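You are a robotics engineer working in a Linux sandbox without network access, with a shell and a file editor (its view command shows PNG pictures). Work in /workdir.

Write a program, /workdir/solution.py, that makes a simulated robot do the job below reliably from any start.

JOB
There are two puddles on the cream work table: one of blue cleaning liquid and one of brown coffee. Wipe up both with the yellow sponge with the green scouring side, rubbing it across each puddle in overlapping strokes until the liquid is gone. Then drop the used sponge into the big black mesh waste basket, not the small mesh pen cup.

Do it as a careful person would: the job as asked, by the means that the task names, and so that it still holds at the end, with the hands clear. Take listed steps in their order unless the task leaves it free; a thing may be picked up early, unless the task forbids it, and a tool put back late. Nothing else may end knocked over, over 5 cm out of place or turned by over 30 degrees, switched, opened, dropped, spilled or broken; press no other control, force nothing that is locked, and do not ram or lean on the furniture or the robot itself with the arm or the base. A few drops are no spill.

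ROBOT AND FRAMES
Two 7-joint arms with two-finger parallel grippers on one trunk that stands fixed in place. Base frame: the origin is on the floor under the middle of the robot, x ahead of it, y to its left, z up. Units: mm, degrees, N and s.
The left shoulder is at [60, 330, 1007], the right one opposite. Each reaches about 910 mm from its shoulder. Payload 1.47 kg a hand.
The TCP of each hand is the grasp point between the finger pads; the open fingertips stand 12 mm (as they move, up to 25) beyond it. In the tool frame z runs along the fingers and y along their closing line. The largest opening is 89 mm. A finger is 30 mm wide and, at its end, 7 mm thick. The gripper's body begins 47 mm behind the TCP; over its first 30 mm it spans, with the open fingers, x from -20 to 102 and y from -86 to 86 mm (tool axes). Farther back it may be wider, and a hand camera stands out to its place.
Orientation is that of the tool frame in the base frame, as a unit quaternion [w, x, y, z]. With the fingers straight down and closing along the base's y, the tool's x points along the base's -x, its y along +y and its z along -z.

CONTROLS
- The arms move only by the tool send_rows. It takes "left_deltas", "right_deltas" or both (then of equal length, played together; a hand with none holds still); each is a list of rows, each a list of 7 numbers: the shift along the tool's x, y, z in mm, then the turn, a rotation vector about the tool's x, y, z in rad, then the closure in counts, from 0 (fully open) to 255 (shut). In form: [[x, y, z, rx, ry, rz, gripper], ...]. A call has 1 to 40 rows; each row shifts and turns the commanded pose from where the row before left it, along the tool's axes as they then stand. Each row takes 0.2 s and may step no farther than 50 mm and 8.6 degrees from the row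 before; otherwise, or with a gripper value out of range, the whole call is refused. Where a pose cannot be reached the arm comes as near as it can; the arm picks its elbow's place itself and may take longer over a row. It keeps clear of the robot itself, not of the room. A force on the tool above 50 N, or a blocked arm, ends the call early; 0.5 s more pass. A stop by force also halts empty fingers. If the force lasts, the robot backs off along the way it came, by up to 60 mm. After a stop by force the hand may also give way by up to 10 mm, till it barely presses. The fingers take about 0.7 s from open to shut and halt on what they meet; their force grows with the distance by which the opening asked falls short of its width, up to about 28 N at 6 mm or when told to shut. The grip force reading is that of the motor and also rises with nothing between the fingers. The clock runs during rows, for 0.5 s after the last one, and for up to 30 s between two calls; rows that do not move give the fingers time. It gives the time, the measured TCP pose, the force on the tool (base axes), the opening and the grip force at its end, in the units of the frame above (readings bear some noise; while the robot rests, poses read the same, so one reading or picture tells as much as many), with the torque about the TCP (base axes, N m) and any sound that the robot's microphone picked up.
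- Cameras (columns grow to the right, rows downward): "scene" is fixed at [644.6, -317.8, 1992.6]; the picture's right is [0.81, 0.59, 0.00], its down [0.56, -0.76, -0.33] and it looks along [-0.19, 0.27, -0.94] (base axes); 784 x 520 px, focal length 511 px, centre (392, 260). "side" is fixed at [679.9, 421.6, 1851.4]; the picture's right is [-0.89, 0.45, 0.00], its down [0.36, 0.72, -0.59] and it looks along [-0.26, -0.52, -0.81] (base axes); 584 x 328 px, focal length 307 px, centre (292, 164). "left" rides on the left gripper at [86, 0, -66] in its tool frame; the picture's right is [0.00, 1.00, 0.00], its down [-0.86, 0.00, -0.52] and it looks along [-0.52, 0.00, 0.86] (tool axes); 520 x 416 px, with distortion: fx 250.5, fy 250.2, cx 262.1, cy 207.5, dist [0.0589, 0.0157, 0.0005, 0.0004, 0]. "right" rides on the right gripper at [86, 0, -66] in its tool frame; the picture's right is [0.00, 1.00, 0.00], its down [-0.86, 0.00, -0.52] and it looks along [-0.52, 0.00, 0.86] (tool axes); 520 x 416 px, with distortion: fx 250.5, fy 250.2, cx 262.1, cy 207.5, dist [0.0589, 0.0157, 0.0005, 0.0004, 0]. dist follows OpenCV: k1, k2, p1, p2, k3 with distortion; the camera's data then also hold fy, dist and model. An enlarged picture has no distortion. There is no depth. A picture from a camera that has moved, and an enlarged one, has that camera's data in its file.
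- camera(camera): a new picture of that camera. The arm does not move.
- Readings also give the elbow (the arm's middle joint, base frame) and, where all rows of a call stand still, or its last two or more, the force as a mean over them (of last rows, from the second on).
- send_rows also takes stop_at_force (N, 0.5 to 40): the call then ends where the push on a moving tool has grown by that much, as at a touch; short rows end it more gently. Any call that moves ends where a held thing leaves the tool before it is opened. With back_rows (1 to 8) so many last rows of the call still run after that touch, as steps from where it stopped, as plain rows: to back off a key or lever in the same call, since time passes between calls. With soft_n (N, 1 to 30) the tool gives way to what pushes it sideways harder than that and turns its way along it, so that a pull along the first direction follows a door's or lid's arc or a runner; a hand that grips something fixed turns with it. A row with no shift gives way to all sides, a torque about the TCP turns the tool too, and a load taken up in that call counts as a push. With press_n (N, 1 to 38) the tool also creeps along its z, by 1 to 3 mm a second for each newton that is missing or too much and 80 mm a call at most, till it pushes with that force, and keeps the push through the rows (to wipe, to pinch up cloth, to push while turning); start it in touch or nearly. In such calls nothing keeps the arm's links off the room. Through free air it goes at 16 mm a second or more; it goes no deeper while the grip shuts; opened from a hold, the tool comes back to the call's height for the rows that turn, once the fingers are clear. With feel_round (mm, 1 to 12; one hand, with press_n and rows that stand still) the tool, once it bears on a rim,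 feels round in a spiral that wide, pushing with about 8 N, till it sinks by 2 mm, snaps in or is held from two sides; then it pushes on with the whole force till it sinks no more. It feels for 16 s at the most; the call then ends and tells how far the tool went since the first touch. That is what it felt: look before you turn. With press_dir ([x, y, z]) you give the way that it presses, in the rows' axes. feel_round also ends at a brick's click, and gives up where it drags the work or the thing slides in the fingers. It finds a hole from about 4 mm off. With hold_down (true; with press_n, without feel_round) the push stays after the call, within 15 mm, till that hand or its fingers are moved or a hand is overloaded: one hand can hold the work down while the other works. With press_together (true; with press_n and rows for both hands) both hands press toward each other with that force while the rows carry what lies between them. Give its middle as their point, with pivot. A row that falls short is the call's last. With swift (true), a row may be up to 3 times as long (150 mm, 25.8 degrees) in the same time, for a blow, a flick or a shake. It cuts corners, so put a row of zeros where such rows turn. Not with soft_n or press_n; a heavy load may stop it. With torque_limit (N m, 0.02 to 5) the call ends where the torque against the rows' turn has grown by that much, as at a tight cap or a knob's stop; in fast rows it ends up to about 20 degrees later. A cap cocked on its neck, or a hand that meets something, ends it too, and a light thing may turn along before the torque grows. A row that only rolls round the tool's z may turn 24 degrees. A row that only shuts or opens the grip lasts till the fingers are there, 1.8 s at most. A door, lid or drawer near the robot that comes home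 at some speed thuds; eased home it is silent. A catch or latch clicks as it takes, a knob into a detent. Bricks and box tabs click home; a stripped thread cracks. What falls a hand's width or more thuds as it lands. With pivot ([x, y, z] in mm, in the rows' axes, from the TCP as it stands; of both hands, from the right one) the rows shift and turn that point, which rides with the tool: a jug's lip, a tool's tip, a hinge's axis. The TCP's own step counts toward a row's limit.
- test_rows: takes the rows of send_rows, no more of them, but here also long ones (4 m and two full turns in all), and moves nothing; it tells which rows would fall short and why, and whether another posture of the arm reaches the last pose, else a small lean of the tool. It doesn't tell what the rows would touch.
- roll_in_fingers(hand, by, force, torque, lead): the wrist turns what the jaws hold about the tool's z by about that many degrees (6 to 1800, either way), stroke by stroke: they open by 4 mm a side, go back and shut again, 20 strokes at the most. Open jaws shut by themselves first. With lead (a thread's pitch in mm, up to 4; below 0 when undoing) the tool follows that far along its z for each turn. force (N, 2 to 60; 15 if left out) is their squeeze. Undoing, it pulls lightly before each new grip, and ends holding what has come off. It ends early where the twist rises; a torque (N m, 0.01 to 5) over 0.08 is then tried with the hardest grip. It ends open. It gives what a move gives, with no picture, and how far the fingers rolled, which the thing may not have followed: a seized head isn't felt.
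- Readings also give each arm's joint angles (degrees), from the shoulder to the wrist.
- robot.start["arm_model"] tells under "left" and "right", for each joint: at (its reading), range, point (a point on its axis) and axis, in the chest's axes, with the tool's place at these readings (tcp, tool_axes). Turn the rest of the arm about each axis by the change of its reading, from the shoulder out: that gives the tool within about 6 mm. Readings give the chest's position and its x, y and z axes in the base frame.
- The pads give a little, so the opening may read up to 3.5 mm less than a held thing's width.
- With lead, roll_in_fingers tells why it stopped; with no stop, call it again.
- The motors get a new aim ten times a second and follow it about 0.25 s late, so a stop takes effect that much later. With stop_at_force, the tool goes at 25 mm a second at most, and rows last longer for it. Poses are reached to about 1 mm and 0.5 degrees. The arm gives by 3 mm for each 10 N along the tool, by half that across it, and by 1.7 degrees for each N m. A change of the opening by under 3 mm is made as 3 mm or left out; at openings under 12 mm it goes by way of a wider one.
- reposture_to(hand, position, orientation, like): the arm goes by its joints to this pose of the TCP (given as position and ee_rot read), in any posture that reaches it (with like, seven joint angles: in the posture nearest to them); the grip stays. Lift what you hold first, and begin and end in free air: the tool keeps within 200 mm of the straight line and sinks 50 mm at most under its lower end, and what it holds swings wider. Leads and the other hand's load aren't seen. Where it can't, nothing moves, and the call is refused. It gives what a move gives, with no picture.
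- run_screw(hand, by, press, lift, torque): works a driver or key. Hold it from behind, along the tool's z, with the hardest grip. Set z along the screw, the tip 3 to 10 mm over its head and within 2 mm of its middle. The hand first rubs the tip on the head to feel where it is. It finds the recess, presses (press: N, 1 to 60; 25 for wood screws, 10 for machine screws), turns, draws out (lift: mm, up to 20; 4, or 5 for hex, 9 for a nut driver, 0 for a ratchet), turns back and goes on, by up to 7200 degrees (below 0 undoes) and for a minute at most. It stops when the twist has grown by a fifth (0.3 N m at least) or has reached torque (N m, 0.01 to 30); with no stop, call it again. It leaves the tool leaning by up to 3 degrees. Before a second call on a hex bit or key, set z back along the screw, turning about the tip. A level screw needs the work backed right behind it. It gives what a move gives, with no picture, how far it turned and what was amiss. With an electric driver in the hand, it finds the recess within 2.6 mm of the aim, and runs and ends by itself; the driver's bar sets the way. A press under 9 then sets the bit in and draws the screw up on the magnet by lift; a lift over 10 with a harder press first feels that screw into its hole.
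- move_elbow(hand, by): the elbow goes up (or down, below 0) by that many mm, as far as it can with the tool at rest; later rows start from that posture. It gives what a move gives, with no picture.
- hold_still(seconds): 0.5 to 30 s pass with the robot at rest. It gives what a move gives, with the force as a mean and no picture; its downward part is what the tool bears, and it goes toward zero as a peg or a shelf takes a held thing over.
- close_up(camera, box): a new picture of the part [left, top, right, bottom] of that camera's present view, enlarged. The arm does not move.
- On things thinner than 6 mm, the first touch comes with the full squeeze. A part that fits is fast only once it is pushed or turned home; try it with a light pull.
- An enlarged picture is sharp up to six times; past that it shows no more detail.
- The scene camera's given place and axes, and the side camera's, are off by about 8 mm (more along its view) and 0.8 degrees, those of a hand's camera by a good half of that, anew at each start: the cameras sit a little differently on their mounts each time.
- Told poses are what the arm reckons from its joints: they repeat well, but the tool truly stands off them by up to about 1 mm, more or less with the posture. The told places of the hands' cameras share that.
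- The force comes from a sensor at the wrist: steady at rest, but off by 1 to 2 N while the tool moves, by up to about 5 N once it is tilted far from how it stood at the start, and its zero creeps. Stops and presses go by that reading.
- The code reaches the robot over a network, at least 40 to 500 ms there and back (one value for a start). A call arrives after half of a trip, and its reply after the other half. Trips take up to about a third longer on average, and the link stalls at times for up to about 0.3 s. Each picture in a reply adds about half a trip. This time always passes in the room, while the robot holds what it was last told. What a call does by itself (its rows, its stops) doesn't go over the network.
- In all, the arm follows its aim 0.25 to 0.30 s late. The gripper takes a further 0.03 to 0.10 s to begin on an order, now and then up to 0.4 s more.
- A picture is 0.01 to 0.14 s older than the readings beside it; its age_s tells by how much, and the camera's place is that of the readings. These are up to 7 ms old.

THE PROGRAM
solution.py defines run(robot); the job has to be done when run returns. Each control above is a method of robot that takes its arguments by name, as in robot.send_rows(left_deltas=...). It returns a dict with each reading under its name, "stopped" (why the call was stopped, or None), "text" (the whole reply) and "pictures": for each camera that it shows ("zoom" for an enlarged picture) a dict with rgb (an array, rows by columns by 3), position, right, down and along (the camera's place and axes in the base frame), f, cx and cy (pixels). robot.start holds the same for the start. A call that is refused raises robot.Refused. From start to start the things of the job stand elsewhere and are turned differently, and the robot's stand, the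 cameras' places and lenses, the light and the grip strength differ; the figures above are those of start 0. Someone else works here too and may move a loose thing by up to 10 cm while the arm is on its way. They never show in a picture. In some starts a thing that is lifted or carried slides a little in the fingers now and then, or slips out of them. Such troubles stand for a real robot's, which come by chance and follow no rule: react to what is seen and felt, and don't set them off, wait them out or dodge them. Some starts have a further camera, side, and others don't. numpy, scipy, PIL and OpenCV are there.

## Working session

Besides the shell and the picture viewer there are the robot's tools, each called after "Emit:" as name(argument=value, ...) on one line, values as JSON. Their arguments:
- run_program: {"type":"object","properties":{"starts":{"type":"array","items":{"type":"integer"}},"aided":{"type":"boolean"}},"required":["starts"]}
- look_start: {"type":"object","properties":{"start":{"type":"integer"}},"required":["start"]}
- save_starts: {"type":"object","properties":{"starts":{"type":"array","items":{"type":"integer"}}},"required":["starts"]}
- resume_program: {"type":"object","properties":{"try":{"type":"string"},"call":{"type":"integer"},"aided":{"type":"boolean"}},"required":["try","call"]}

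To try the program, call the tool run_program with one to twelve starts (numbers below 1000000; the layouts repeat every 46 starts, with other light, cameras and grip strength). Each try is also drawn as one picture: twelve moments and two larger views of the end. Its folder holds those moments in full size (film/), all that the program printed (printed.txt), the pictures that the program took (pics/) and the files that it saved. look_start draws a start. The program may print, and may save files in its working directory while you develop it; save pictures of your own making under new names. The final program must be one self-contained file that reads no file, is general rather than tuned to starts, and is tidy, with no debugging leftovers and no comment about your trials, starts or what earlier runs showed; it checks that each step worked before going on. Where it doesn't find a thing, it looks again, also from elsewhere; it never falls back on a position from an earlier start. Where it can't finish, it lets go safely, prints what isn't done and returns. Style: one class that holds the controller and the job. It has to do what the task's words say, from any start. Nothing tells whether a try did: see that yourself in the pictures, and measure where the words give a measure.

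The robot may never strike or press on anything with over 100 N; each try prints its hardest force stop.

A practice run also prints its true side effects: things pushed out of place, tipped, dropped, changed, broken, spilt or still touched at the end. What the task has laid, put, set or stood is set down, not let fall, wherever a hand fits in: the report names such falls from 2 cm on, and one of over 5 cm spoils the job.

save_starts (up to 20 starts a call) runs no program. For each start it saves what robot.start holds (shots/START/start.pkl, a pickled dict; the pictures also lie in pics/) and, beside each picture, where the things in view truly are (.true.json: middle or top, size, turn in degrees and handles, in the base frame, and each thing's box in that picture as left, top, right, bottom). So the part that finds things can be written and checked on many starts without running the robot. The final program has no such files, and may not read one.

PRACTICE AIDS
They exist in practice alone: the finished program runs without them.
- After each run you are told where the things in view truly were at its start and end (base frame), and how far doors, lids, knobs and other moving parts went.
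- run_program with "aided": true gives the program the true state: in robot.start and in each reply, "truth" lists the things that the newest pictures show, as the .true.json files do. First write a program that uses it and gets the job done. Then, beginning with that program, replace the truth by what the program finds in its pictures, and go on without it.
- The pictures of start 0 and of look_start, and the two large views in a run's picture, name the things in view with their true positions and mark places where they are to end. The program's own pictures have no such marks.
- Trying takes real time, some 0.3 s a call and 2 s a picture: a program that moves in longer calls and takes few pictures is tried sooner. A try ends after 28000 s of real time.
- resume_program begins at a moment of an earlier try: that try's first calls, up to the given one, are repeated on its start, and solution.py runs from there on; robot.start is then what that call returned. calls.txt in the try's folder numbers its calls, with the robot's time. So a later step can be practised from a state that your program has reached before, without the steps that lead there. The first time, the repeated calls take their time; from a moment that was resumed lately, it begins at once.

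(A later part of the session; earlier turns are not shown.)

View /workdir/view/a.png

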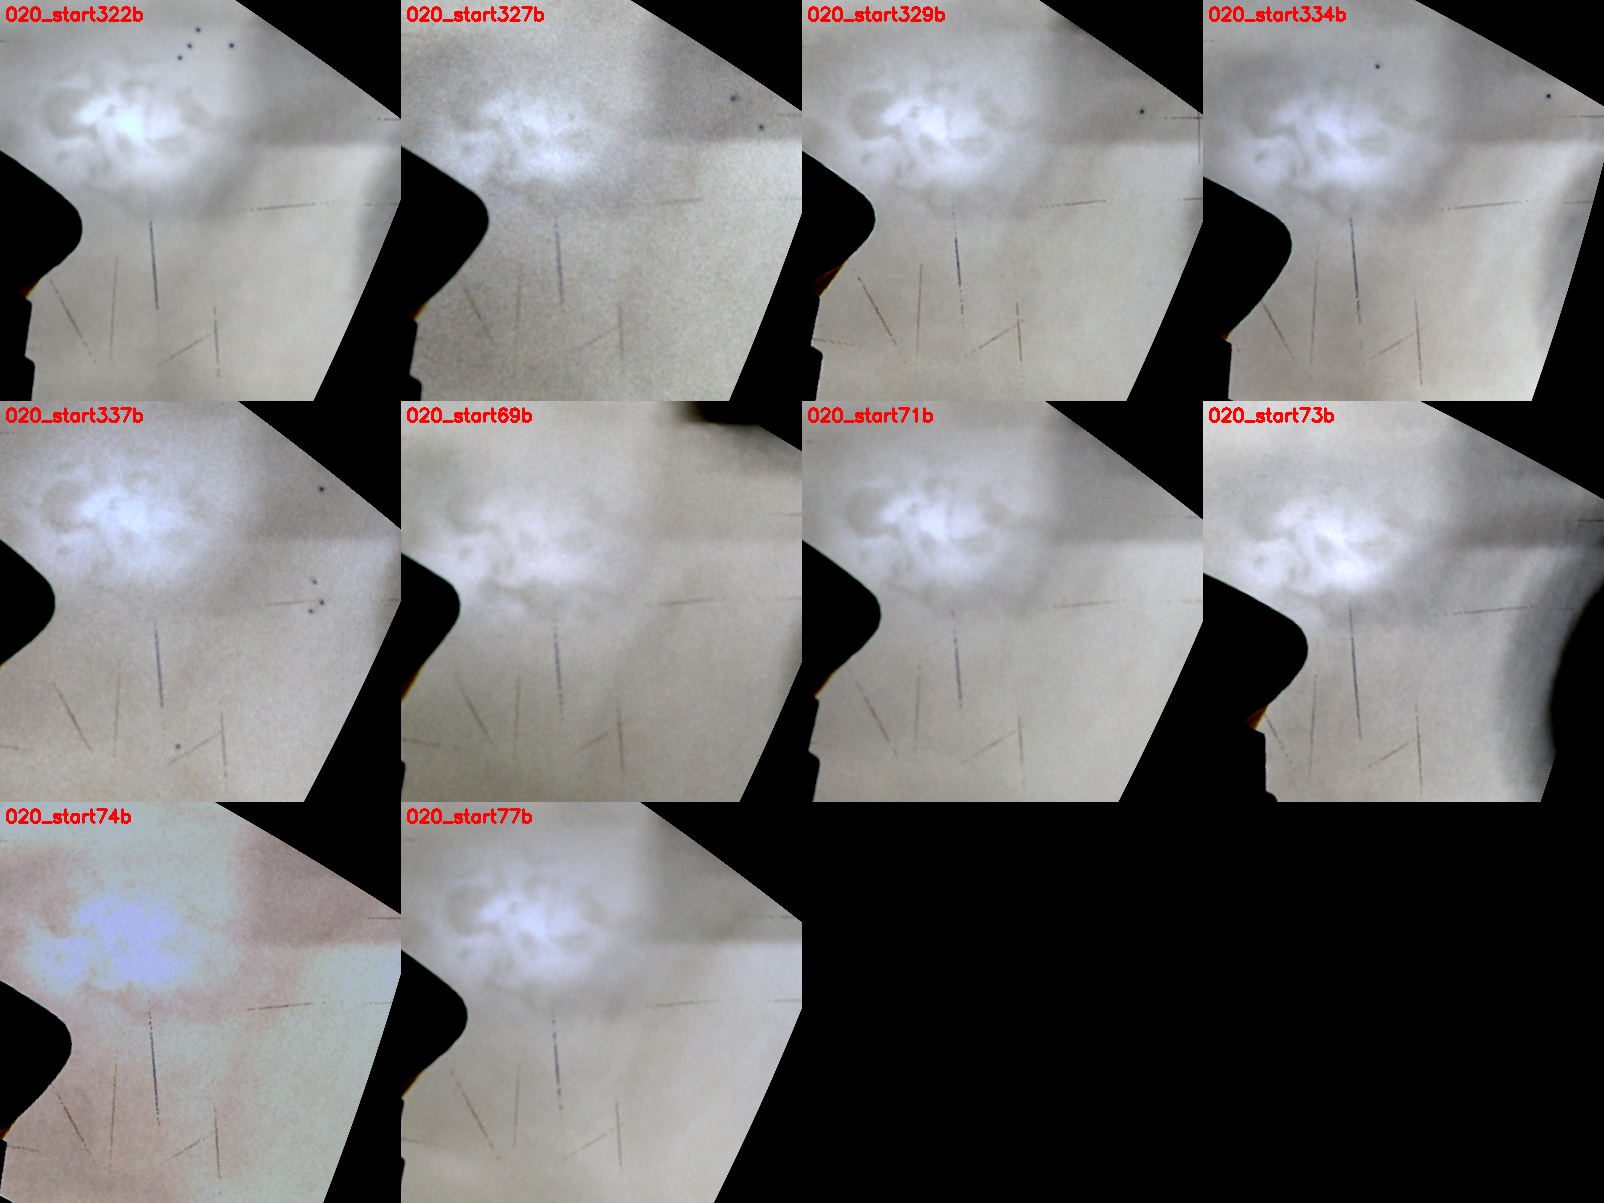

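Emit:
run_program(starts=[32,33,34,35,36,37,38])

```text
start 32: the program ran to its end; ended at 113 s after 61 calls; force stops 0; side effects: none; picture: runs/021_start32/film.png
truly, at the start (base frame, mm): sponge middle [543.0, 273.0, 863.0]; waste paper basket middle [567.0, -308.0, 992.0], turned 91.0 degrees
truly, at the end (base frame, mm): sponge middle [593.0, -331.0, 867.0]; waste paper basket middle [567.0, -308.0, 992.0], turned 91.0 degrees; red fine liner middle [757.0, -115.0, 917.0], turned -90.0 degrees; blue fine liner middle [757.0, -143.0, 917.0], turned -90.0 degrees; pen stand middle [755.0, -185.0, 879.0], turned -90.0 degrees
truly, parts that move: second right small parts cabinet drawer slides from 0 (shut) to 125 (open) mm: 0 at the start, 0 to 0 on the way, 0 at the end; third right small parts cabinet drawer slides from 0 (shut) to 125 (open) mm: 0 at the start, 0 to 0 on the way, 0 at the end; bottom right small parts cabinet drawer slides from 0 (shut) to 125 (open) mm: 0 at the start, 0 to 0 on the way, 0 at the end; ink pad lid turns from 0 (shut) to 170 (open) degrees: -0 at the start, -0 to -0 on the way, -0 at the end; plot key slides from 0 (shut) to 3 (open) mm: -0 at the start, -0 to -0 on the way, -0 at the end; stop key slides from 0 (shut) to 3 (open) mm: -0 at the start, -0 to -0 on the way, -0 at the end; pen key slides from 0 (shut) to 3 (open) mm: -0 at the start, -0 to -0 on the way, -0 at the end; park key slides from 0 (shut) to 3 (open) mm: -0 at the start, -0 to -0 on the way, -0 at the end
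Done.

start 33: the program ran to its end; ended at 125 s after 61 calls; force stops 0; side effects: none; picture: runs/021_start33/film.png
truly, at the start (base frame, mm): sponge middle [558.0, 237.0, 863.0]; waste paper basket middle [573.0, -336.0, 992.0], turned -3.0 degrees
truly, at the end (base frame, mm): sponge middle [603.0, -365.0, 867.0]; waste paper basket middle [573.0, -336.0, 992.0], turned -3.0 degrees; red fine liner middle [757.0, -65.0, 917.0], turned -90.0 degrees; blue fine liner middle [757.0, -93.0, 917.0], turned -90.0 degrees; pen stand middle [755.0, -135.0, 879.0], turned -90.0 degrees
truly, parts that move: second right small parts cabinet drawer slides from 0 (shut) to 125 (open) mm: 0 at the start, 0 to 0 on the way, 0 at the end; ink pad lid turns from 0 (shut) to 170 (open) degrees: -0 at the start, -0 to -0 on the way, -0 at the end; plot key slides from 0 (shut) to 3 (open) mm: -0 at the start, -0 to -0 on the way, -0 at the end; third right small parts cabinet drawer slides from 0 (shut) to 125 (open) mm: 0 at the start, 0 to 0 on the way, 0 at the end; bottom right small parts cabinet drawer slides from 0 (shut) to 125 (open) mm: 0 at the start, 0 to 0 on the way, 0 at the end; stop key slides from 0 (shut) to 3 (open) mm: -0 at the start, -0 to -0 on the way, -0 at the end; pen key slides from 0 (shut) to 3 (open) mm: -0 at the start, -0 to -0 on the way, -0 at the end; park key slides from 0 (shut) to 3 (open) mm: -0 at the start, -0 to -0 on the way, -0 at the end
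Done.

start 34: the program ran to its end; ended at 119 s after 61 calls; force stops 0; side effects: none; picture: runs/021_start34/film.png
truly, at the start (base frame, mm): sponge middle [490.0, 165.0, 863.0]; waste paper basket middle [590.0, -200.0, 992.0], turned -90.0 degrees
truly, at the end (base frame, mm): sponge middle [590.0, -210.0, 867.0]; waste paper basket middle [590.0, -200.0, 992.0], turned -90.0 degrees; red fine liner middle [757.0, -15.0, 917.0], turned -90.0 degrees; blue fine liner middle [757.0, -43.0, 917.0], turned -90.0 degrees; pen stand middle [755.0, -85.0, 879.0], turned -90.0 degrees
truly, parts that move: second right small parts cabinet drawer slides from 0 (shut) to 125 (open) mm: 0 at the start, 0 to 0 on the way, 0 at the end; ink pad lid turns from 0 (shut) to 170 (open) degrees: -0 at the start, -0 to -0 on the way, -0 at the end; plot key slides from 0 (shut) to 3 (open) mm: -0 at the start, -0 to -0 on the way, -0 at the end; third right small parts cabinet drawer slides from 0 (shut) to 125 (open) mm: 0 at the start, 0 to 0 on the way, 0 at the end; bottom right small parts cabinet drawer slides from 0 (shut) to 125 (open) mm: 0 at the start, 0 to 0 on the way, 0 at the end; stop key slides from 0 (shut) to 3 (open) mm: -0 at the start, -0 to -0 on the way, -0 at the end; pen key slides from 0 (shut) to 3 (open) mm: -0 at the start, -0 to -0 on the way, -0 at the end; park key slides from 0 (shut) to 3 (open) mm: -0 at the start, -0 to -0 on the way, -0 at the end
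Done.

start 35: the program ran to its end; ended at 116 s after 62 calls; force stops 0; side effects: none; picture: runs/021_start35/film.png
truly, at the start (base frame, mm): sponge middle [484.0, 446.0, 863.0]; waste paper basket middle [538.0, -216.0, 992.0], turned 79.0 degrees
truly, at the end (base frame, mm): sponge middle [485.0, -251.0, 881.0]; waste paper basket middle [538.0, -216.0, 992.0], turned 79.0 degrees; red fine liner middle [707.0, -65.0, 917.0], turned -90.0 degrees; blue fine liner middle [707.0, -93.0, 917.0], turned -90.0 degrees; top right small parts cabinet drawer middle [935.0, 354.0, 1095.0], slid to 0.0 (shut 0.0, open 125.0); second right small parts cabinet drawer middle [935.0, 354.0, 1022.0], slid to 0.0 (shut 0.0, open 125.0); hex key middle [669.0, 365.0, 849.0], turned -88.0 degrees; rubber stamp middle [915.0, 145.0, 886.0], turned -87.0 degrees; pen stand middle [705.0, -135.0, 879.0], turned -90.0 degrees; top third small parts cabinet drawer middle [935.0, 451.0, 1095.0], slid to 0.0 (shut 0.0, open 125.0)
truly, parts that move: top right small parts cabinet drawer slides from 0 (shut) to 125 (open) mm: 0 at the start, 0 to 0 on the way, 0 at the end; second right small parts cabinet drawer slides from 0 (shut) to 125 (open) mm: 0 at the start, 0 to 0 on the way, 0 at the end; top third small parts cabinet drawer slides from 0 (shut) to 125 (open) mm: 0 at the start, 0 to 0 on the way, 0 at the end; third right small parts cabinet drawer slides from 0 (shut) to 125 (open) mm: 0 at the start, 0 to 0 on the way, 0 at the end; ink pad lid turns from 0 (shut) to 170 (open) degrees: -0 at the start, -0 to -0 on the way, -0 at the end; plot key slides from 0 (shut) to 3 (open) mm: -0 at the start, -0 to -0 on the way, -0 at the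 end; stop key slides from 0 (shut) to 3 (open) mm: -0 at the start, -0 to -0 on the way, -0 at the end; pen key slides from 0 (shut) to 3 (open) mm: -0 at the start, -0 to -0 on the way, -0 at the end
Done.

start 36: the program ran to its end; ended at 138 s after 61 calls; force stops 0; side effects: none; picture: runs/021_start36/film.png
truly, at the start (base frame, mm): sponge middle [573.0, 342.0, 863.0]; waste paper basket middle [590.0, -250.0, 992.0], turned -90.0 degrees
truly, at the end (base frame, mm): sponge middle [620.0, -280.0, 867.0]; waste paper basket middle [590.0, -250.0, 992.0], turned -90.0 degrees; red fine liner middle [757.0, -65.0, 917.0], turned -90.0 degrees; blue fine liner middle [757.0, -93.0, 917.0], turned -90.0 degrees; top right small parts cabinet drawer middle [985.0, 354.0, 1095.0], slid to 0.0 (shut 0.0, open 125.0); pen stand middle [755.0, -135.0, 879.0], turned -90.0 degrees
truly, parts that move: top right small parts cabinet drawer slides from 0 (shut) to 125 (open) mm: 0 at the start, 0 to 0 on the way, 0 at the end; second right small parts cabinet drawer slides from 0 (shut) to 125 (open) mm: 0 at the start, 0 to 0 on the way, 0 at the end; top third small parts cabinet drawer slides from 0 (shut) to 125 (open) mm: 0 at the start, 0 to 0 on the way, 0 at the end; third right small parts cabinet drawer slides from 0 (shut) to 125 (open) mm: 0 at the start, 0 to 0 on the way, 0 at the end; third third small parts cabinet drawer slides from 0 (shut) to 125 (open) mm: 0 at the start, 0 to 0 on the way, 0 at the end; bottom right small parts cabinet drawer slides from 0 (shut) to 125 (open) mm: 0 at the start, 0 to 0 on the way, 0 at the end; bottom third small parts cabinet drawer slides from 0 (shut) to 125 (open) mm: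 0 at the start, 0 to 0 on the way, 0 at the end; ink pad lid turns from 0 (shut) to 170 (open) degrees: -0 at the start, -0 to -0 on the way, -0 at the end
Done.

start 37: the program ran to its end; ended at 128 s after 61 calls; force stops 0; side effects: none; picture: runs/021_start37/film.png
truly, at the start (base frame, mm): sponge middle [734.0, 61.0, 863.0]; waste paper basket middle [590.0, -250.0, 992.0], turned -90.0 degrees
truly, at the end (base frame, mm): sponge middle [594.0, -244.0, 867.0]; waste paper basket middle [590.0, -250.0, 992.0], turned -90.0 degrees; red fine liner middle [757.0, -65.0, 917.0], turned -90.0 degrees; blue fine liner middle [757.0, -93.0, 917.0], turned -90.0 degrees; top right small parts cabinet drawer middle [985.0, 354.0, 1095.0], slid to 0.0 (shut 0.0, open 125.0); pen stand middle [755.0, -135.0, 879.0], turned -90.0 degrees; second right small parts cabinet drawer middle [985.0, 354.0, 1022.0], slid to 0.0 (shut 0.0, open 125.0)
truly, parts that move: top right small parts cabinet drawer slides from 0 (shut) to 125 (open) mm: 0 at the start, 0 to 0 on the way, 0 at the end; second right small parts cabinet drawer slides from 0 (shut) to 125 (open) mm: 0 at the start, 0 to 0 on the way, 0 at the end; top third small parts cabinet drawer slides from 0 (shut) to 125 (open) mm: 0 at the start, 0 to 0 on the way, 0 at the end; third right small parts cabinet drawer slides from 0 (shut) to 125 (open) mm: 0 at the start, 0 to 0 on the way, 0 at the end; second third small parts cabinet drawer slides from 0 (shut) to 125 (open) mm: 0 at the start, 0 to 0 on the way, 0 at the end; ink pad lid turns from 0 (shut) to 170 (open) degrees: -0 at the start, -0 to -0 on the way, -0 at the end; plot key slides from 0 (shut) to 3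 (open) mm: -0 at the start, -0 to -0 on the way, -0 at the end; bottom right small parts cabinet drawer slides from 0 (shut) to 125 (open) mm: 0 at the start, 0 to 0 on the way, 0 at the end
Done.

start 38: the program ran to its end; ended at 126 s after 61 calls; force stops 0; side effects: none; picture: runs/021_start38/film.png
truly, at the start (base frame, mm): sponge middle [630.0, 497.0, 863.0]; waste paper basket middle [595.0, -213.0, 992.0], turned -89.0 degrees
truly, at the end (base frame, mm): sponge middle [577.0, -200.0, 867.0]; waste paper basket middle [595.0, -213.0, 992.0], turned -89.0 degrees; red fine liner middle [807.0, -15.0, 917.0], turned -90.0 degrees; blue fine liner middle [807.0, -43.0, 917.0], turned -90.0 degrees; top right small parts cabinet drawer middle [1035.0, 404.0, 1095.0], slid to 0.0 (shut 0.0, open 125.0); second right small parts cabinet drawer middle [1035.0, 404.0, 1022.0], slid to 0.0 (shut 0.0, open 125.0); hex key middle [769.0, 415.0, 849.0], turned -88.0 degrees; pen stand middle [805.0, -85.0, 879.0], turned -90.0 degrees
truly, parts that move: top right small parts cabinet drawer slides from 0 (shut) to 125 (open) mm: 0 at the start, 0 to 0 on the way, 0 at the end; second right small parts cabinet drawer slides from 0 (shut) to 125 (open) mm: 0 at the start, 0 to 0 on the way, 0 at the end; top third small parts cabinet drawer slides from 0 (shut) to 125 (open) mm: 0 at the start, 0 to 0 on the way, 0 at the end; third right small parts cabinet drawer slides from 0 (shut) to 125 (open) mm: 0 at the start, 0 to 0 on the way, 0 at the end; second third small parts cabinet drawer slides from 0 (shut) to 125 (open) mm: 0 at the start, 0 to 0 on the way, 0 at the end; third third small parts cabinet drawer slides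 from 0 (shut) to 125 (open) mm: 0 at the start, 0 to 0 on the way, 0 at the end; third second small parts cabinet drawer slides from 0 (shut) to 125 (open) mm: 0 at the start, 0 to 0 on the way, 0 at the end; bottom third small parts cabinet drawer slides from 0 (shut) to 125 (open) mm: 0 at the start, 0 to 0 on the way, 0 at the end
Done.
```

Emit:
run_program(starts=[39,40,41,42,43,44,45])

```text
start 39: the program ran to its end; ended at 126 s after 61 calls; force stops 0; side effects: none; picture: runs/022_start39/film.png
truly, at the start (base frame, mm): sponge middle [640.0, 334.0, 863.0]; waste paper basket middle [590.0, -200.0, 992.0], turned -90.0 degrees
truly, at the end (base frame, mm): sponge middle [622.0, -212.0, 867.0]; waste paper basket middle [590.0, -200.0, 992.0], turned -90.0 degrees; red fine liner middle [757.0, -15.0, 917.0], turned -90.0 degrees; blue fine liner middle [757.0, -43.0, 917.0], turned -90.0 degrees; top right small parts cabinet drawer middle [985.0, 404.0, 1095.0], slid to 0.0 (shut 0.0, open 125.0); pen stand middle [755.0, -85.0, 879.0], turned -90.0 degrees; second right small parts cabinet drawer middle [985.0, 404.0, 1022.0], slid to 0.0 (shut 0.0, open 125.0)
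truly, parts that move: top right small parts cabinet drawer slides from 0 (shut) to 125 (open) mm: 0 at the start, 0 to 0 on the way, 0 at the end; second right small parts cabinet drawer slides from 0 (shut) to 125 (open) mm: 0 at the start, 0 to 0 on the way, 0 at the end; third right small parts cabinet drawer slides from 0 (shut) to 125 (open) mm: 0 at the start, 0 to 0 on the way, 0 at the end; bottom right small parts cabinet drawer slides from 0 (shut) to 125 (open) mm: 0 at the start, 0 to 0 on the way, 0 at the end; third third small parts cabinet drawer slides from 0 (shut) to 125 (open) mm: 0 at the start, 0 to 0 on the way, 0 at the end; bottom third small parts cabinet drawer slides from 0 (shut) to 125 (open) mm: 0 at the start, 0 to 0 on the way, 0 at the end; ink pad lid turns from 0 (shut) to 170 (open) degrees: -0 at the start, -0 to -0 on the way, -0 at the end; plot key slides from 0 (shut) to 3 (open) mm: -0 at the start, -0 to -0 on the way, -0 at the end
Done.

start 40: the program ran to its end; ended at 140 s after 61 calls; force stops 0; side effects: none; picture: runs/022_start40/film.png
truly, at the start (base frame, mm): sponge middle [572.0, 194.0, 863.0]; waste paper basket middle [640.0, -300.0, 992.0], turned -90.0 degrees
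truly, at the end (base frame, mm): sponge middle [652.0, -331.0, 867.0]; waste paper basket middle [640.0, -300.0, 992.0], turned -90.0 degrees; red fine liner middle [807.0, -115.0, 917.0], turned -90.0 degrees; blue fine liner middle [807.0, -143.0, 917.0], turned -90.0 degrees; pen stand middle [805.0, -185.0, 879.0], turned -90.0 degrees
truly, parts that move: top right small parts cabinet drawer slides from 0 (shut) to 125 (open) mm: 0 at the start, 0 to 0 on the way, 0 at the end; second right small parts cabinet drawer slides from 0 (shut) to 125 (open) mm: 0 at the start, 0 to 0 on the way, 0 at the end; ink pad lid turns from 0 (shut) to 170 (open) degrees: -0 at the start, -0 to -0 on the way, -0 at the end; plot key slides from 0 (shut) to 3 (open) mm: -0 at the start, -0 to -0 on the way, -0 at the end; third right small parts cabinet drawer slides from 0 (shut) to 125 (open) mm: 0 at the start, 0 to 0 on the way, 0 at the end; bottom right small parts cabinet drawer slides from 0 (shut) to 125 (open) mm: 0 at the start, 0 to 0 on the way, 0 at the end; stop key slides from 0 (shut) to 3 (open) mm: -0 at the start, -0 to -0 on the way, -0 at the end; pen key slides from 0 (shut) to 3 (open) mm: -0 at the start, -0 to -0 on the way, -0 at the end
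Done.

start 41: the program ran to its end; ended at 129 s after 61 calls; force stops 0; side effects: none; picture: runs/022_start41/film.png
truly, at the start (base frame, mm): sponge middle [573.0, 321.0, 863.0]; waste paper basket middle [553.0, -312.0, 992.0], turned 89.0 degrees
truly, at the end (base frame, mm): sponge middle [557.0, -313.0, 867.0]; waste paper basket middle [553.0, -312.0, 992.0], turned 89.0 degrees; red fine liner middle [757.0, -115.0, 917.0], turned -90.0 degrees; blue fine liner middle [757.0, -143.0, 917.0], turned -90.0 degrees; top right small parts cabinet drawer middle [985.0, 304.0, 1095.0], slid to 0.0 (shut 0.0, open 125.0); pen stand middle [755.0, -185.0, 879.0], turned -90.0 degrees; hex key middle [719.0, 315.0, 849.0], turned -88.0 degrees
truly, parts that move: top right small parts cabinet drawer slides from 0 (shut) to 125 (open) mm: 0 at the start, 0 to 0 on the way, 0 at the end; second right small parts cabinet drawer slides from 0 (shut) to 125 (open) mm: 0 at the start, 0 to 0 on the way, 0 at the end; top third small parts cabinet drawer slides from 0 (shut) to 125 (open) mm: 0 at the start, 0 to 0 on the way, 0 at the end; third right small parts cabinet drawer slides from 0 (shut) to 125 (open) mm: 0 at the start, 0 to 0 on the way, 0 at the end; second third small parts cabinet drawer slides from 0 (shut) to 125 (open) mm: 0 at the start, 0 to 0 on the way, 0 at the end; third third small parts cabinet drawer slides from 0 (shut) to 125 (open) mm: 0 at the start, 0 to 0 on the way, 0 at the end; bottom right small parts cabinet drawer slides from 0 (shut) to 125 (open) mm: 0 at the start, 0 to 0 on the way, 0 at the end; bottom third small parts cabinet drawer slides from 0 (shut) to 125 (open) mm: 0 at the start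, 0 to 0 on the way, 0 at the end
Done.

start 42: the program ran to its end; ended at 128 s after 61 calls; force stops 0; side effects: none; picture: runs/022_start42/film.png
truly, at the start (base frame, mm): sponge middle [512.0, 369.0, 863.0]; waste paper basket middle [540.0, -200.0, 992.0], turned -90.0 degrees
truly, at the end (base frame, mm): sponge middle [582.0, -212.0, 867.0]; waste paper basket middle [540.0, -200.0, 992.0], turned -90.0 degrees; red fine liner middle [707.0, -15.0, 917.0], turned -90.0 degrees; blue fine liner middle [707.0, -43.0, 917.0], turned -90.0 degrees; top right small parts cabinet drawer middle [935.0, 404.0, 1095.0], slid to 0.0 (shut 0.0, open 125.0); pen stand middle [705.0, -85.0, 879.0], turned -90.0 degrees; second right small parts cabinet drawer middle [935.0, 404.0, 1022.0], slid to 0.0 (shut 0.0, open 125.0)
truly, parts that move: top right small parts cabinet drawer slides from 0 (shut) to 125 (open) mm: 0 at the start, 0 to 0 on the way, 0 at the end; second right small parts cabinet drawer slides from 0 (shut) to 125 (open) mm: 0 at the start, 0 to 0 on the way, 0 at the end; top third small parts cabinet drawer slides from 0 (shut) to 125 (open) mm: 0 at the start, 0 to 0 on the way, 0 at the end; third right small parts cabinet drawer slides from 0 (shut) to 125 (open) mm: 0 at the start, 0 to 0 on the way, 0 at the end; bottom right small parts cabinet drawer slides from 0 (shut) to 125 (open) mm: 0 at the start, 0 to 0 on the way, 0 at the end; second third small parts cabinet drawer slides from 0 (shut) to 125 (open) mm: 0 at the start, 0 to 0 on the way, 0 at the end; third third small parts cabinet drawer slides from 0 (shut) to 125 (open) mm: 0 at the start, 0 to 0 on the way, 0 at the end; bottom third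 small parts cabinet drawer slides from 0 (shut) to 125 (open) mm: 0 at the start, 0 to 0 on the way, 0 at the end
Done.

start 43: the program ran to its end; ended at 120 s after 61 calls; force stops 0; side effects: none; picture: runs/022_start43/film.png
truly, at the start (base frame, mm): sponge middle [508.0, 317.0, 863.0]; waste paper basket middle [590.0, -250.0, 992.0], turned -90.0 degrees
truly, at the end (base frame, mm): sponge middle [606.0, -263.0, 867.0]; waste paper basket middle [590.0, -250.0, 992.0], turned -90.0 degrees; red fine liner middle [757.0, -65.0, 917.0], turned -90.0 degrees; blue fine liner middle [757.0, -93.0, 917.0], turned -90.0 degrees; pen stand middle [755.0, -135.0, 879.0], turned -90.0 degrees
truly, parts that move: third right small parts cabinet drawer slides from 0 (shut) to 125 (open) mm: 0 at the start, 0 to 0 on the way, 0 at the end; second right small parts cabinet drawer slides from 0 (shut) to 125 (open) mm: 0 at the start, 0 to 0 on the way, 0 at the end; ink pad lid turns from 0 (shut) to 170 (open) degrees: -0 at the start, -0 to -0 on the way, -0 at the end; plot key slides from 0 (shut) to 3 (open) mm: -0 at the start, -0 to -0 on the way, -0 at the end; bottom right small parts cabinet drawer slides from 0 (shut) to 125 (open) mm: 0 at the start, 0 to 0 on the way, 0 at the end; stop key slides from 0 (shut) to 3 (open) mm: -0 at the start, -0 to -0 on the way, -0 at the end; pen key slides from 0 (shut) to 3 (open) mm: -0 at the start, -0 to -0 on the way, -0 at the end; park key slides from 0 (shut) to 3 (open) mm: -0 at the start, -0 to -0 on the way, -0 at the end
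Done.

start 44: the program ran to its end; ended at 129 s after 61 calls; force stops 0; side effects: none; picture: runs/022_start44/film.png
truly, at the start (base frame, mm): sponge middle [521.0, 223.0, 863.0]; waste paper basket middle [569.0, -209.0, 992.0], turned 96.0 degrees
truly, at the end (base frame, mm): sponge middle [581.0, -212.0, 867.0]; waste paper basket middle [569.0, -209.0, 992.0], turned 96.0 degrees; red fine liner middle [757.0, -65.0, 917.0], turned -90.0 degrees; blue fine liner middle [757.0, -93.0, 917.0], turned -90.0 degrees; top right small parts cabinet drawer middle [985.0, 354.0, 1095.0], slid to 0.0 (shut 0.0, open 125.0); second right small parts cabinet drawer middle [985.0, 354.0, 1022.0], slid to 0.0 (shut 0.0, open 125.0); hex key middle [719.0, 365.0, 849.0], turned -88.0 degrees
truly, parts that move: top right small parts cabinet drawer slides from 0 (shut) to 125 (open) mm: 0 at the start, 0 to 0 on the way, 0 at the end; second right small parts cabinet drawer slides from 0 (shut) to 125 (open) mm: 0 at the start, 0 to 0 on the way, 0 at the end; top third small parts cabinet drawer slides from 0 (shut) to 125 (open) mm: 0 at the start, 0 to 0 on the way, 0 at the end; third right small parts cabinet drawer slides from 0 (shut) to 125 (open) mm: 0 at the start, 0 to 0 on the way, 0 at the end; second third small parts cabinet drawer slides from 0 (shut) to 125 (open) mm: 0 at the start, 0 to 0 on the way, 0 at the end; ink pad lid turns from 0 (shut) to 170 (open) degrees: -0 at the start, -0 to -0 on the way, -0 at the end; plot key slides from 0 (shut) to 3 (open) mm: -0 at the start, -0 to -0 on the way, -0 at the end; stop key slides from 0 (shut) to 3 (open) mm: -0 at the start, -0 to -0 on the way, -0 at the end
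Done.

start 45: the program ran to its end; ended at 113 s after 61 calls; force stops 0; side effects: none; picture: runs/022_start45/film.png
truly, at the start (base frame, mm): sponge middle [539.0, 281.0, 863.0]; waste paper basket middle [573.0, -195.0, 992.0], turned -86.0 degrees
truly, at the end (base frame, mm): sponge middle [579.0, -198.0, 867.0]; waste paper basket middle [573.0, -195.0, 992.0], turned -86.0 degrees; red fine liner middle [757.0, -15.0, 917.0], turned -90.0 degrees; blue fine liner middle [757.0, -43.0, 917.0], turned -90.0 degrees; top right small parts cabinet drawer middle [985.0, 404.0, 1095.0], slid to 0.0 (shut 0.0, open 125.0); pen stand middle [755.0, -85.0, 879.0], turned -90.0 degrees
truly, parts that move: top right small parts cabinet drawer slides from 0 (shut) to 125 (open) mm: 0 at the start, 0 to 0 on the way, 0 at the end; second right small parts cabinet drawer slides from 0 (shut) to 125 (open) mm: 0 at the start, 0 to 0 on the way, 0 at the end; ink pad lid turns from 0 (shut) to 170 (open) degrees: -0 at the start, -0 to -0 on the way, -0 at the end; plot key slides from 0 (shut) to 3 (open) mm: -0 at the start, -0 to -0 on the way, -0 at the end; third right small parts cabinet drawer slides from 0 (shut) to 125 (open) mm: 0 at the start, 0 to 0 on the way, 0 at the end; bottom right small parts cabinet drawer slides from 0 (shut) to 125 (open) mm: 0 at the start, 0 to 0 on the way, 0 at the end; stop key slides from 0 (shut) to 3 (open) mm: -0 at the start, -0 to -0 on the way, -0 at the end; pen key slides from 0 (shut) to 3 (open) mm: -0 at the start, -0 to -0 on the way, -0 at the end
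Done.
```

```bash
cd /workdir && python dev/final.py '021_*' '022_*' && cp view/a.png view/final14.png && paste <(cut -d' ' -f1,2,4 runs/021_start35/calls.txt) <(cut -d' ' -f4 runs/021_start34/calls.txt) | awk '$3!=$4' | head -4; tail -12 runs/021_start35/calls.txt
```

```text
021_start32 gripped at [538. 271. 881.] 12
021_start33 gripped at [551. 231. 880.] 12
021_start34 gripped at [486. 165. 881.] 12
021_start35 gripped at [482. 444. 881.] 12
021_start36 gripped at [570. 343. 881.] 12
021_start37 gripped at [737.  61. 880.] 12
021_start38 gripped at [626. 503. 882.] 12
022_start39 gripped at [635. 340. 881.] 12
022_start40 gripped at [569. 191. 881.] 12
022_start41 gripped at [574. 324. 881.] 12
022_start42 gripped at [516. 367. 881.] 12
022_start43 gripped at [505. 316. 881.] 12
022_start44 gripped at [524. 225. 881.] 12
022_start45 gripped at [539. 285. 881.] 12
46 100.0 send_rows	camera
47 100.1 camera	send_rows
48 101.5 send_rows	camera
52 102.2 camera	send_rows
51 102.0 s camera
52 102.2 s camera
53 104.2 s send_rows
54 104.3 s camera
55 109.0 s send_rows
56 109.1 s camera
57 109.3 s camera
58 109.5 s camera
59 111.5 s send_rows
60 113.1 s send_rows
61 113.2 s camera
62 115.7 s send_rows
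```

View /workdir/view/final14.png

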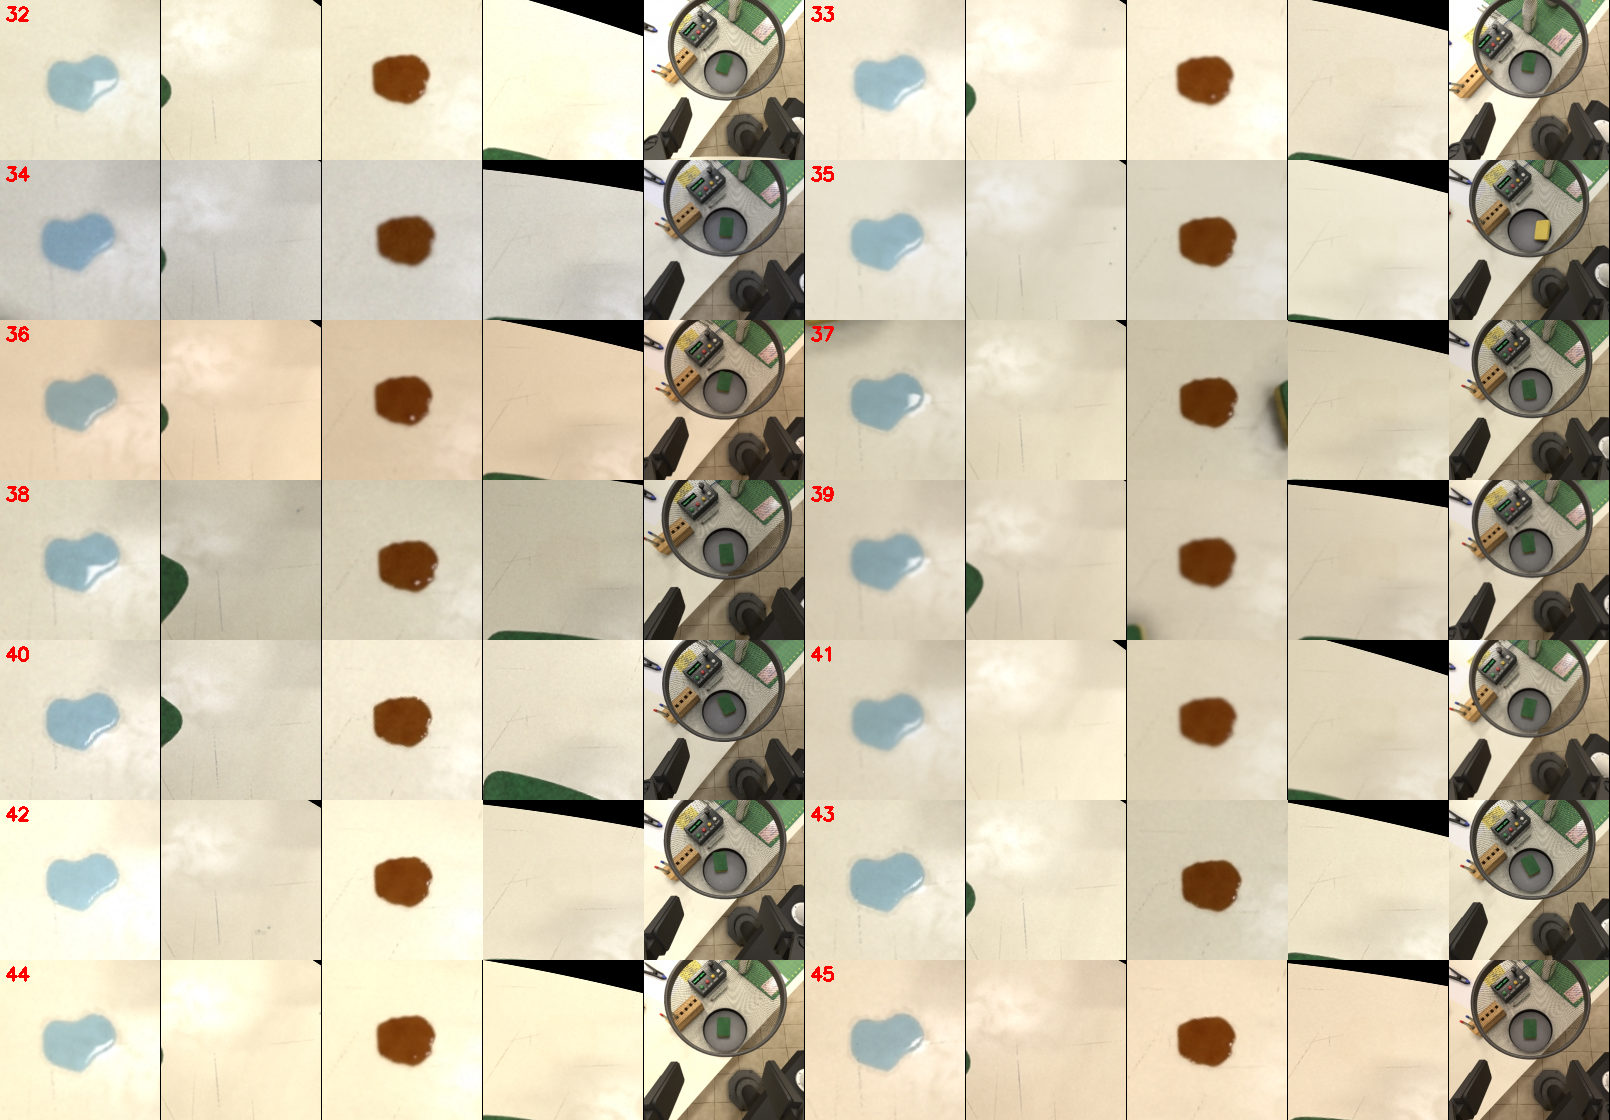

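View /workdir/runs/021_start35/film.png

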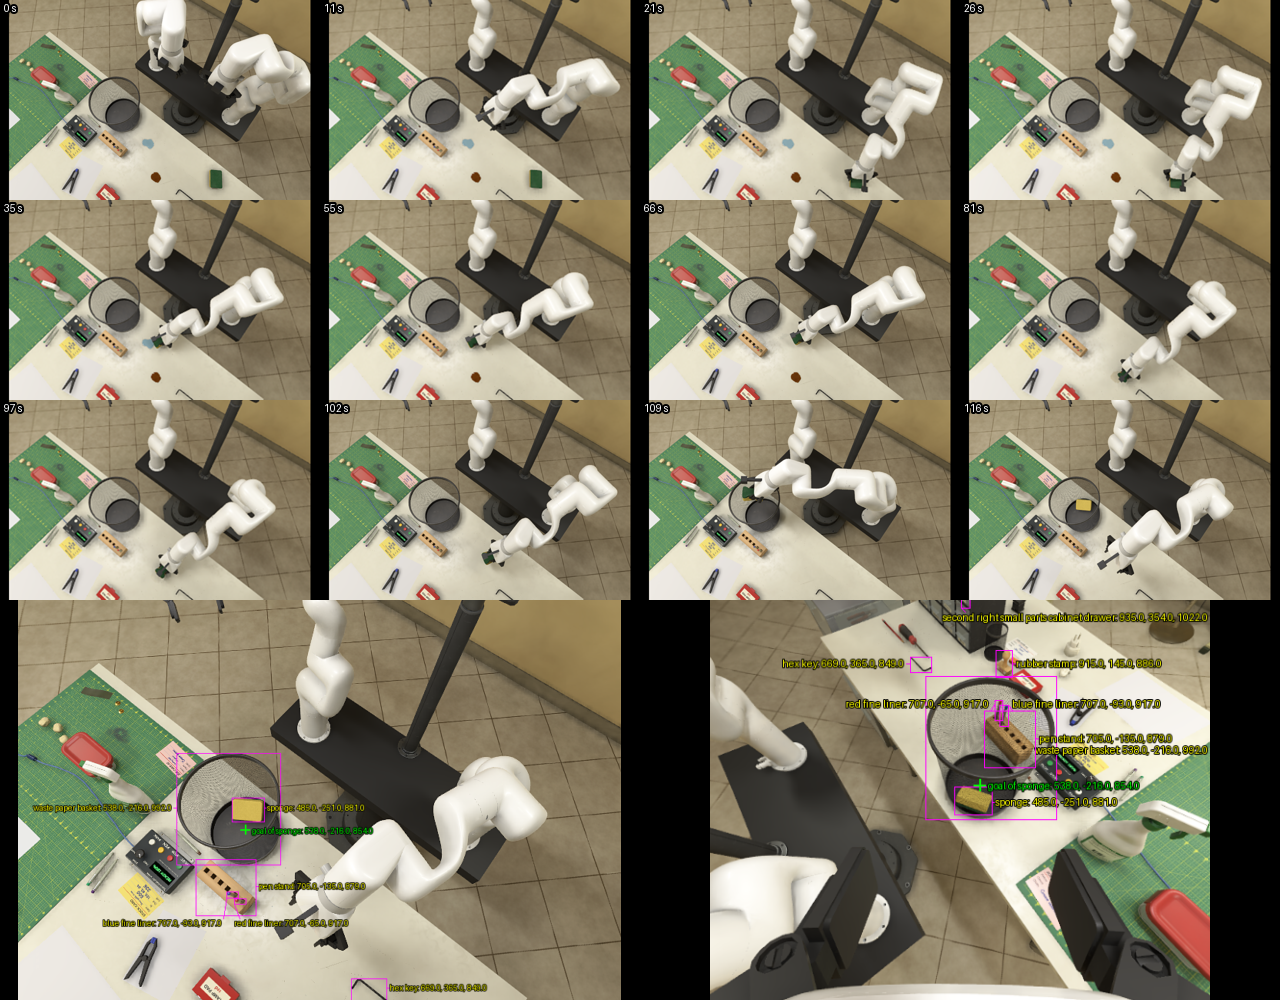

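```bash
cd /workdir && python dev/final.py '020_*' >/dev/null && md5sum solution.py dev/main.py runs/022_start45/solution.py runs/020_start69/solution.py && grep -c "^class " solution.py && (grep -n -i -E "open\(|truth|debug|pickle|imwrite|trial|earlier" solution.py || echo "no leftovers") && cat runs/02[012]_*/printed.txt | sort | uniq -c
```

```text
a6d13557b2b18f15cafbc28bbb34e980  solution.py
a6d13557b2b18f15cafbc28bbb34e980  dev/main.py
a6d13557b2b18f15cafbc28bbb34e980  runs/022_start45/solution.py
a6d13557b2b18f15cafbc28bbb34e980  runs/020_start69/solution.py
1
no leftovers
     24 Done.
```

View /workdir/view/a.png

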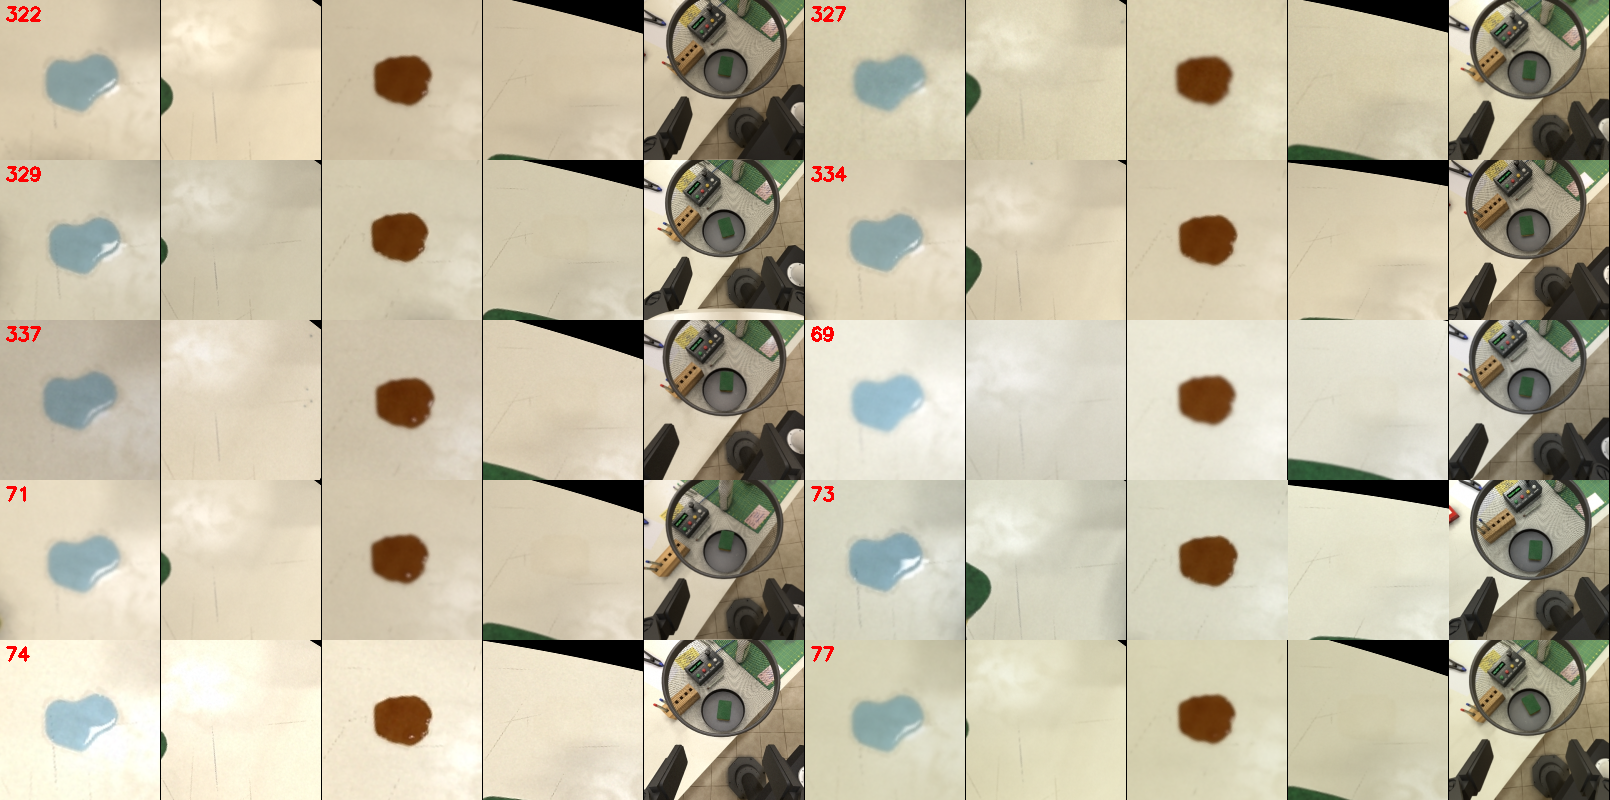

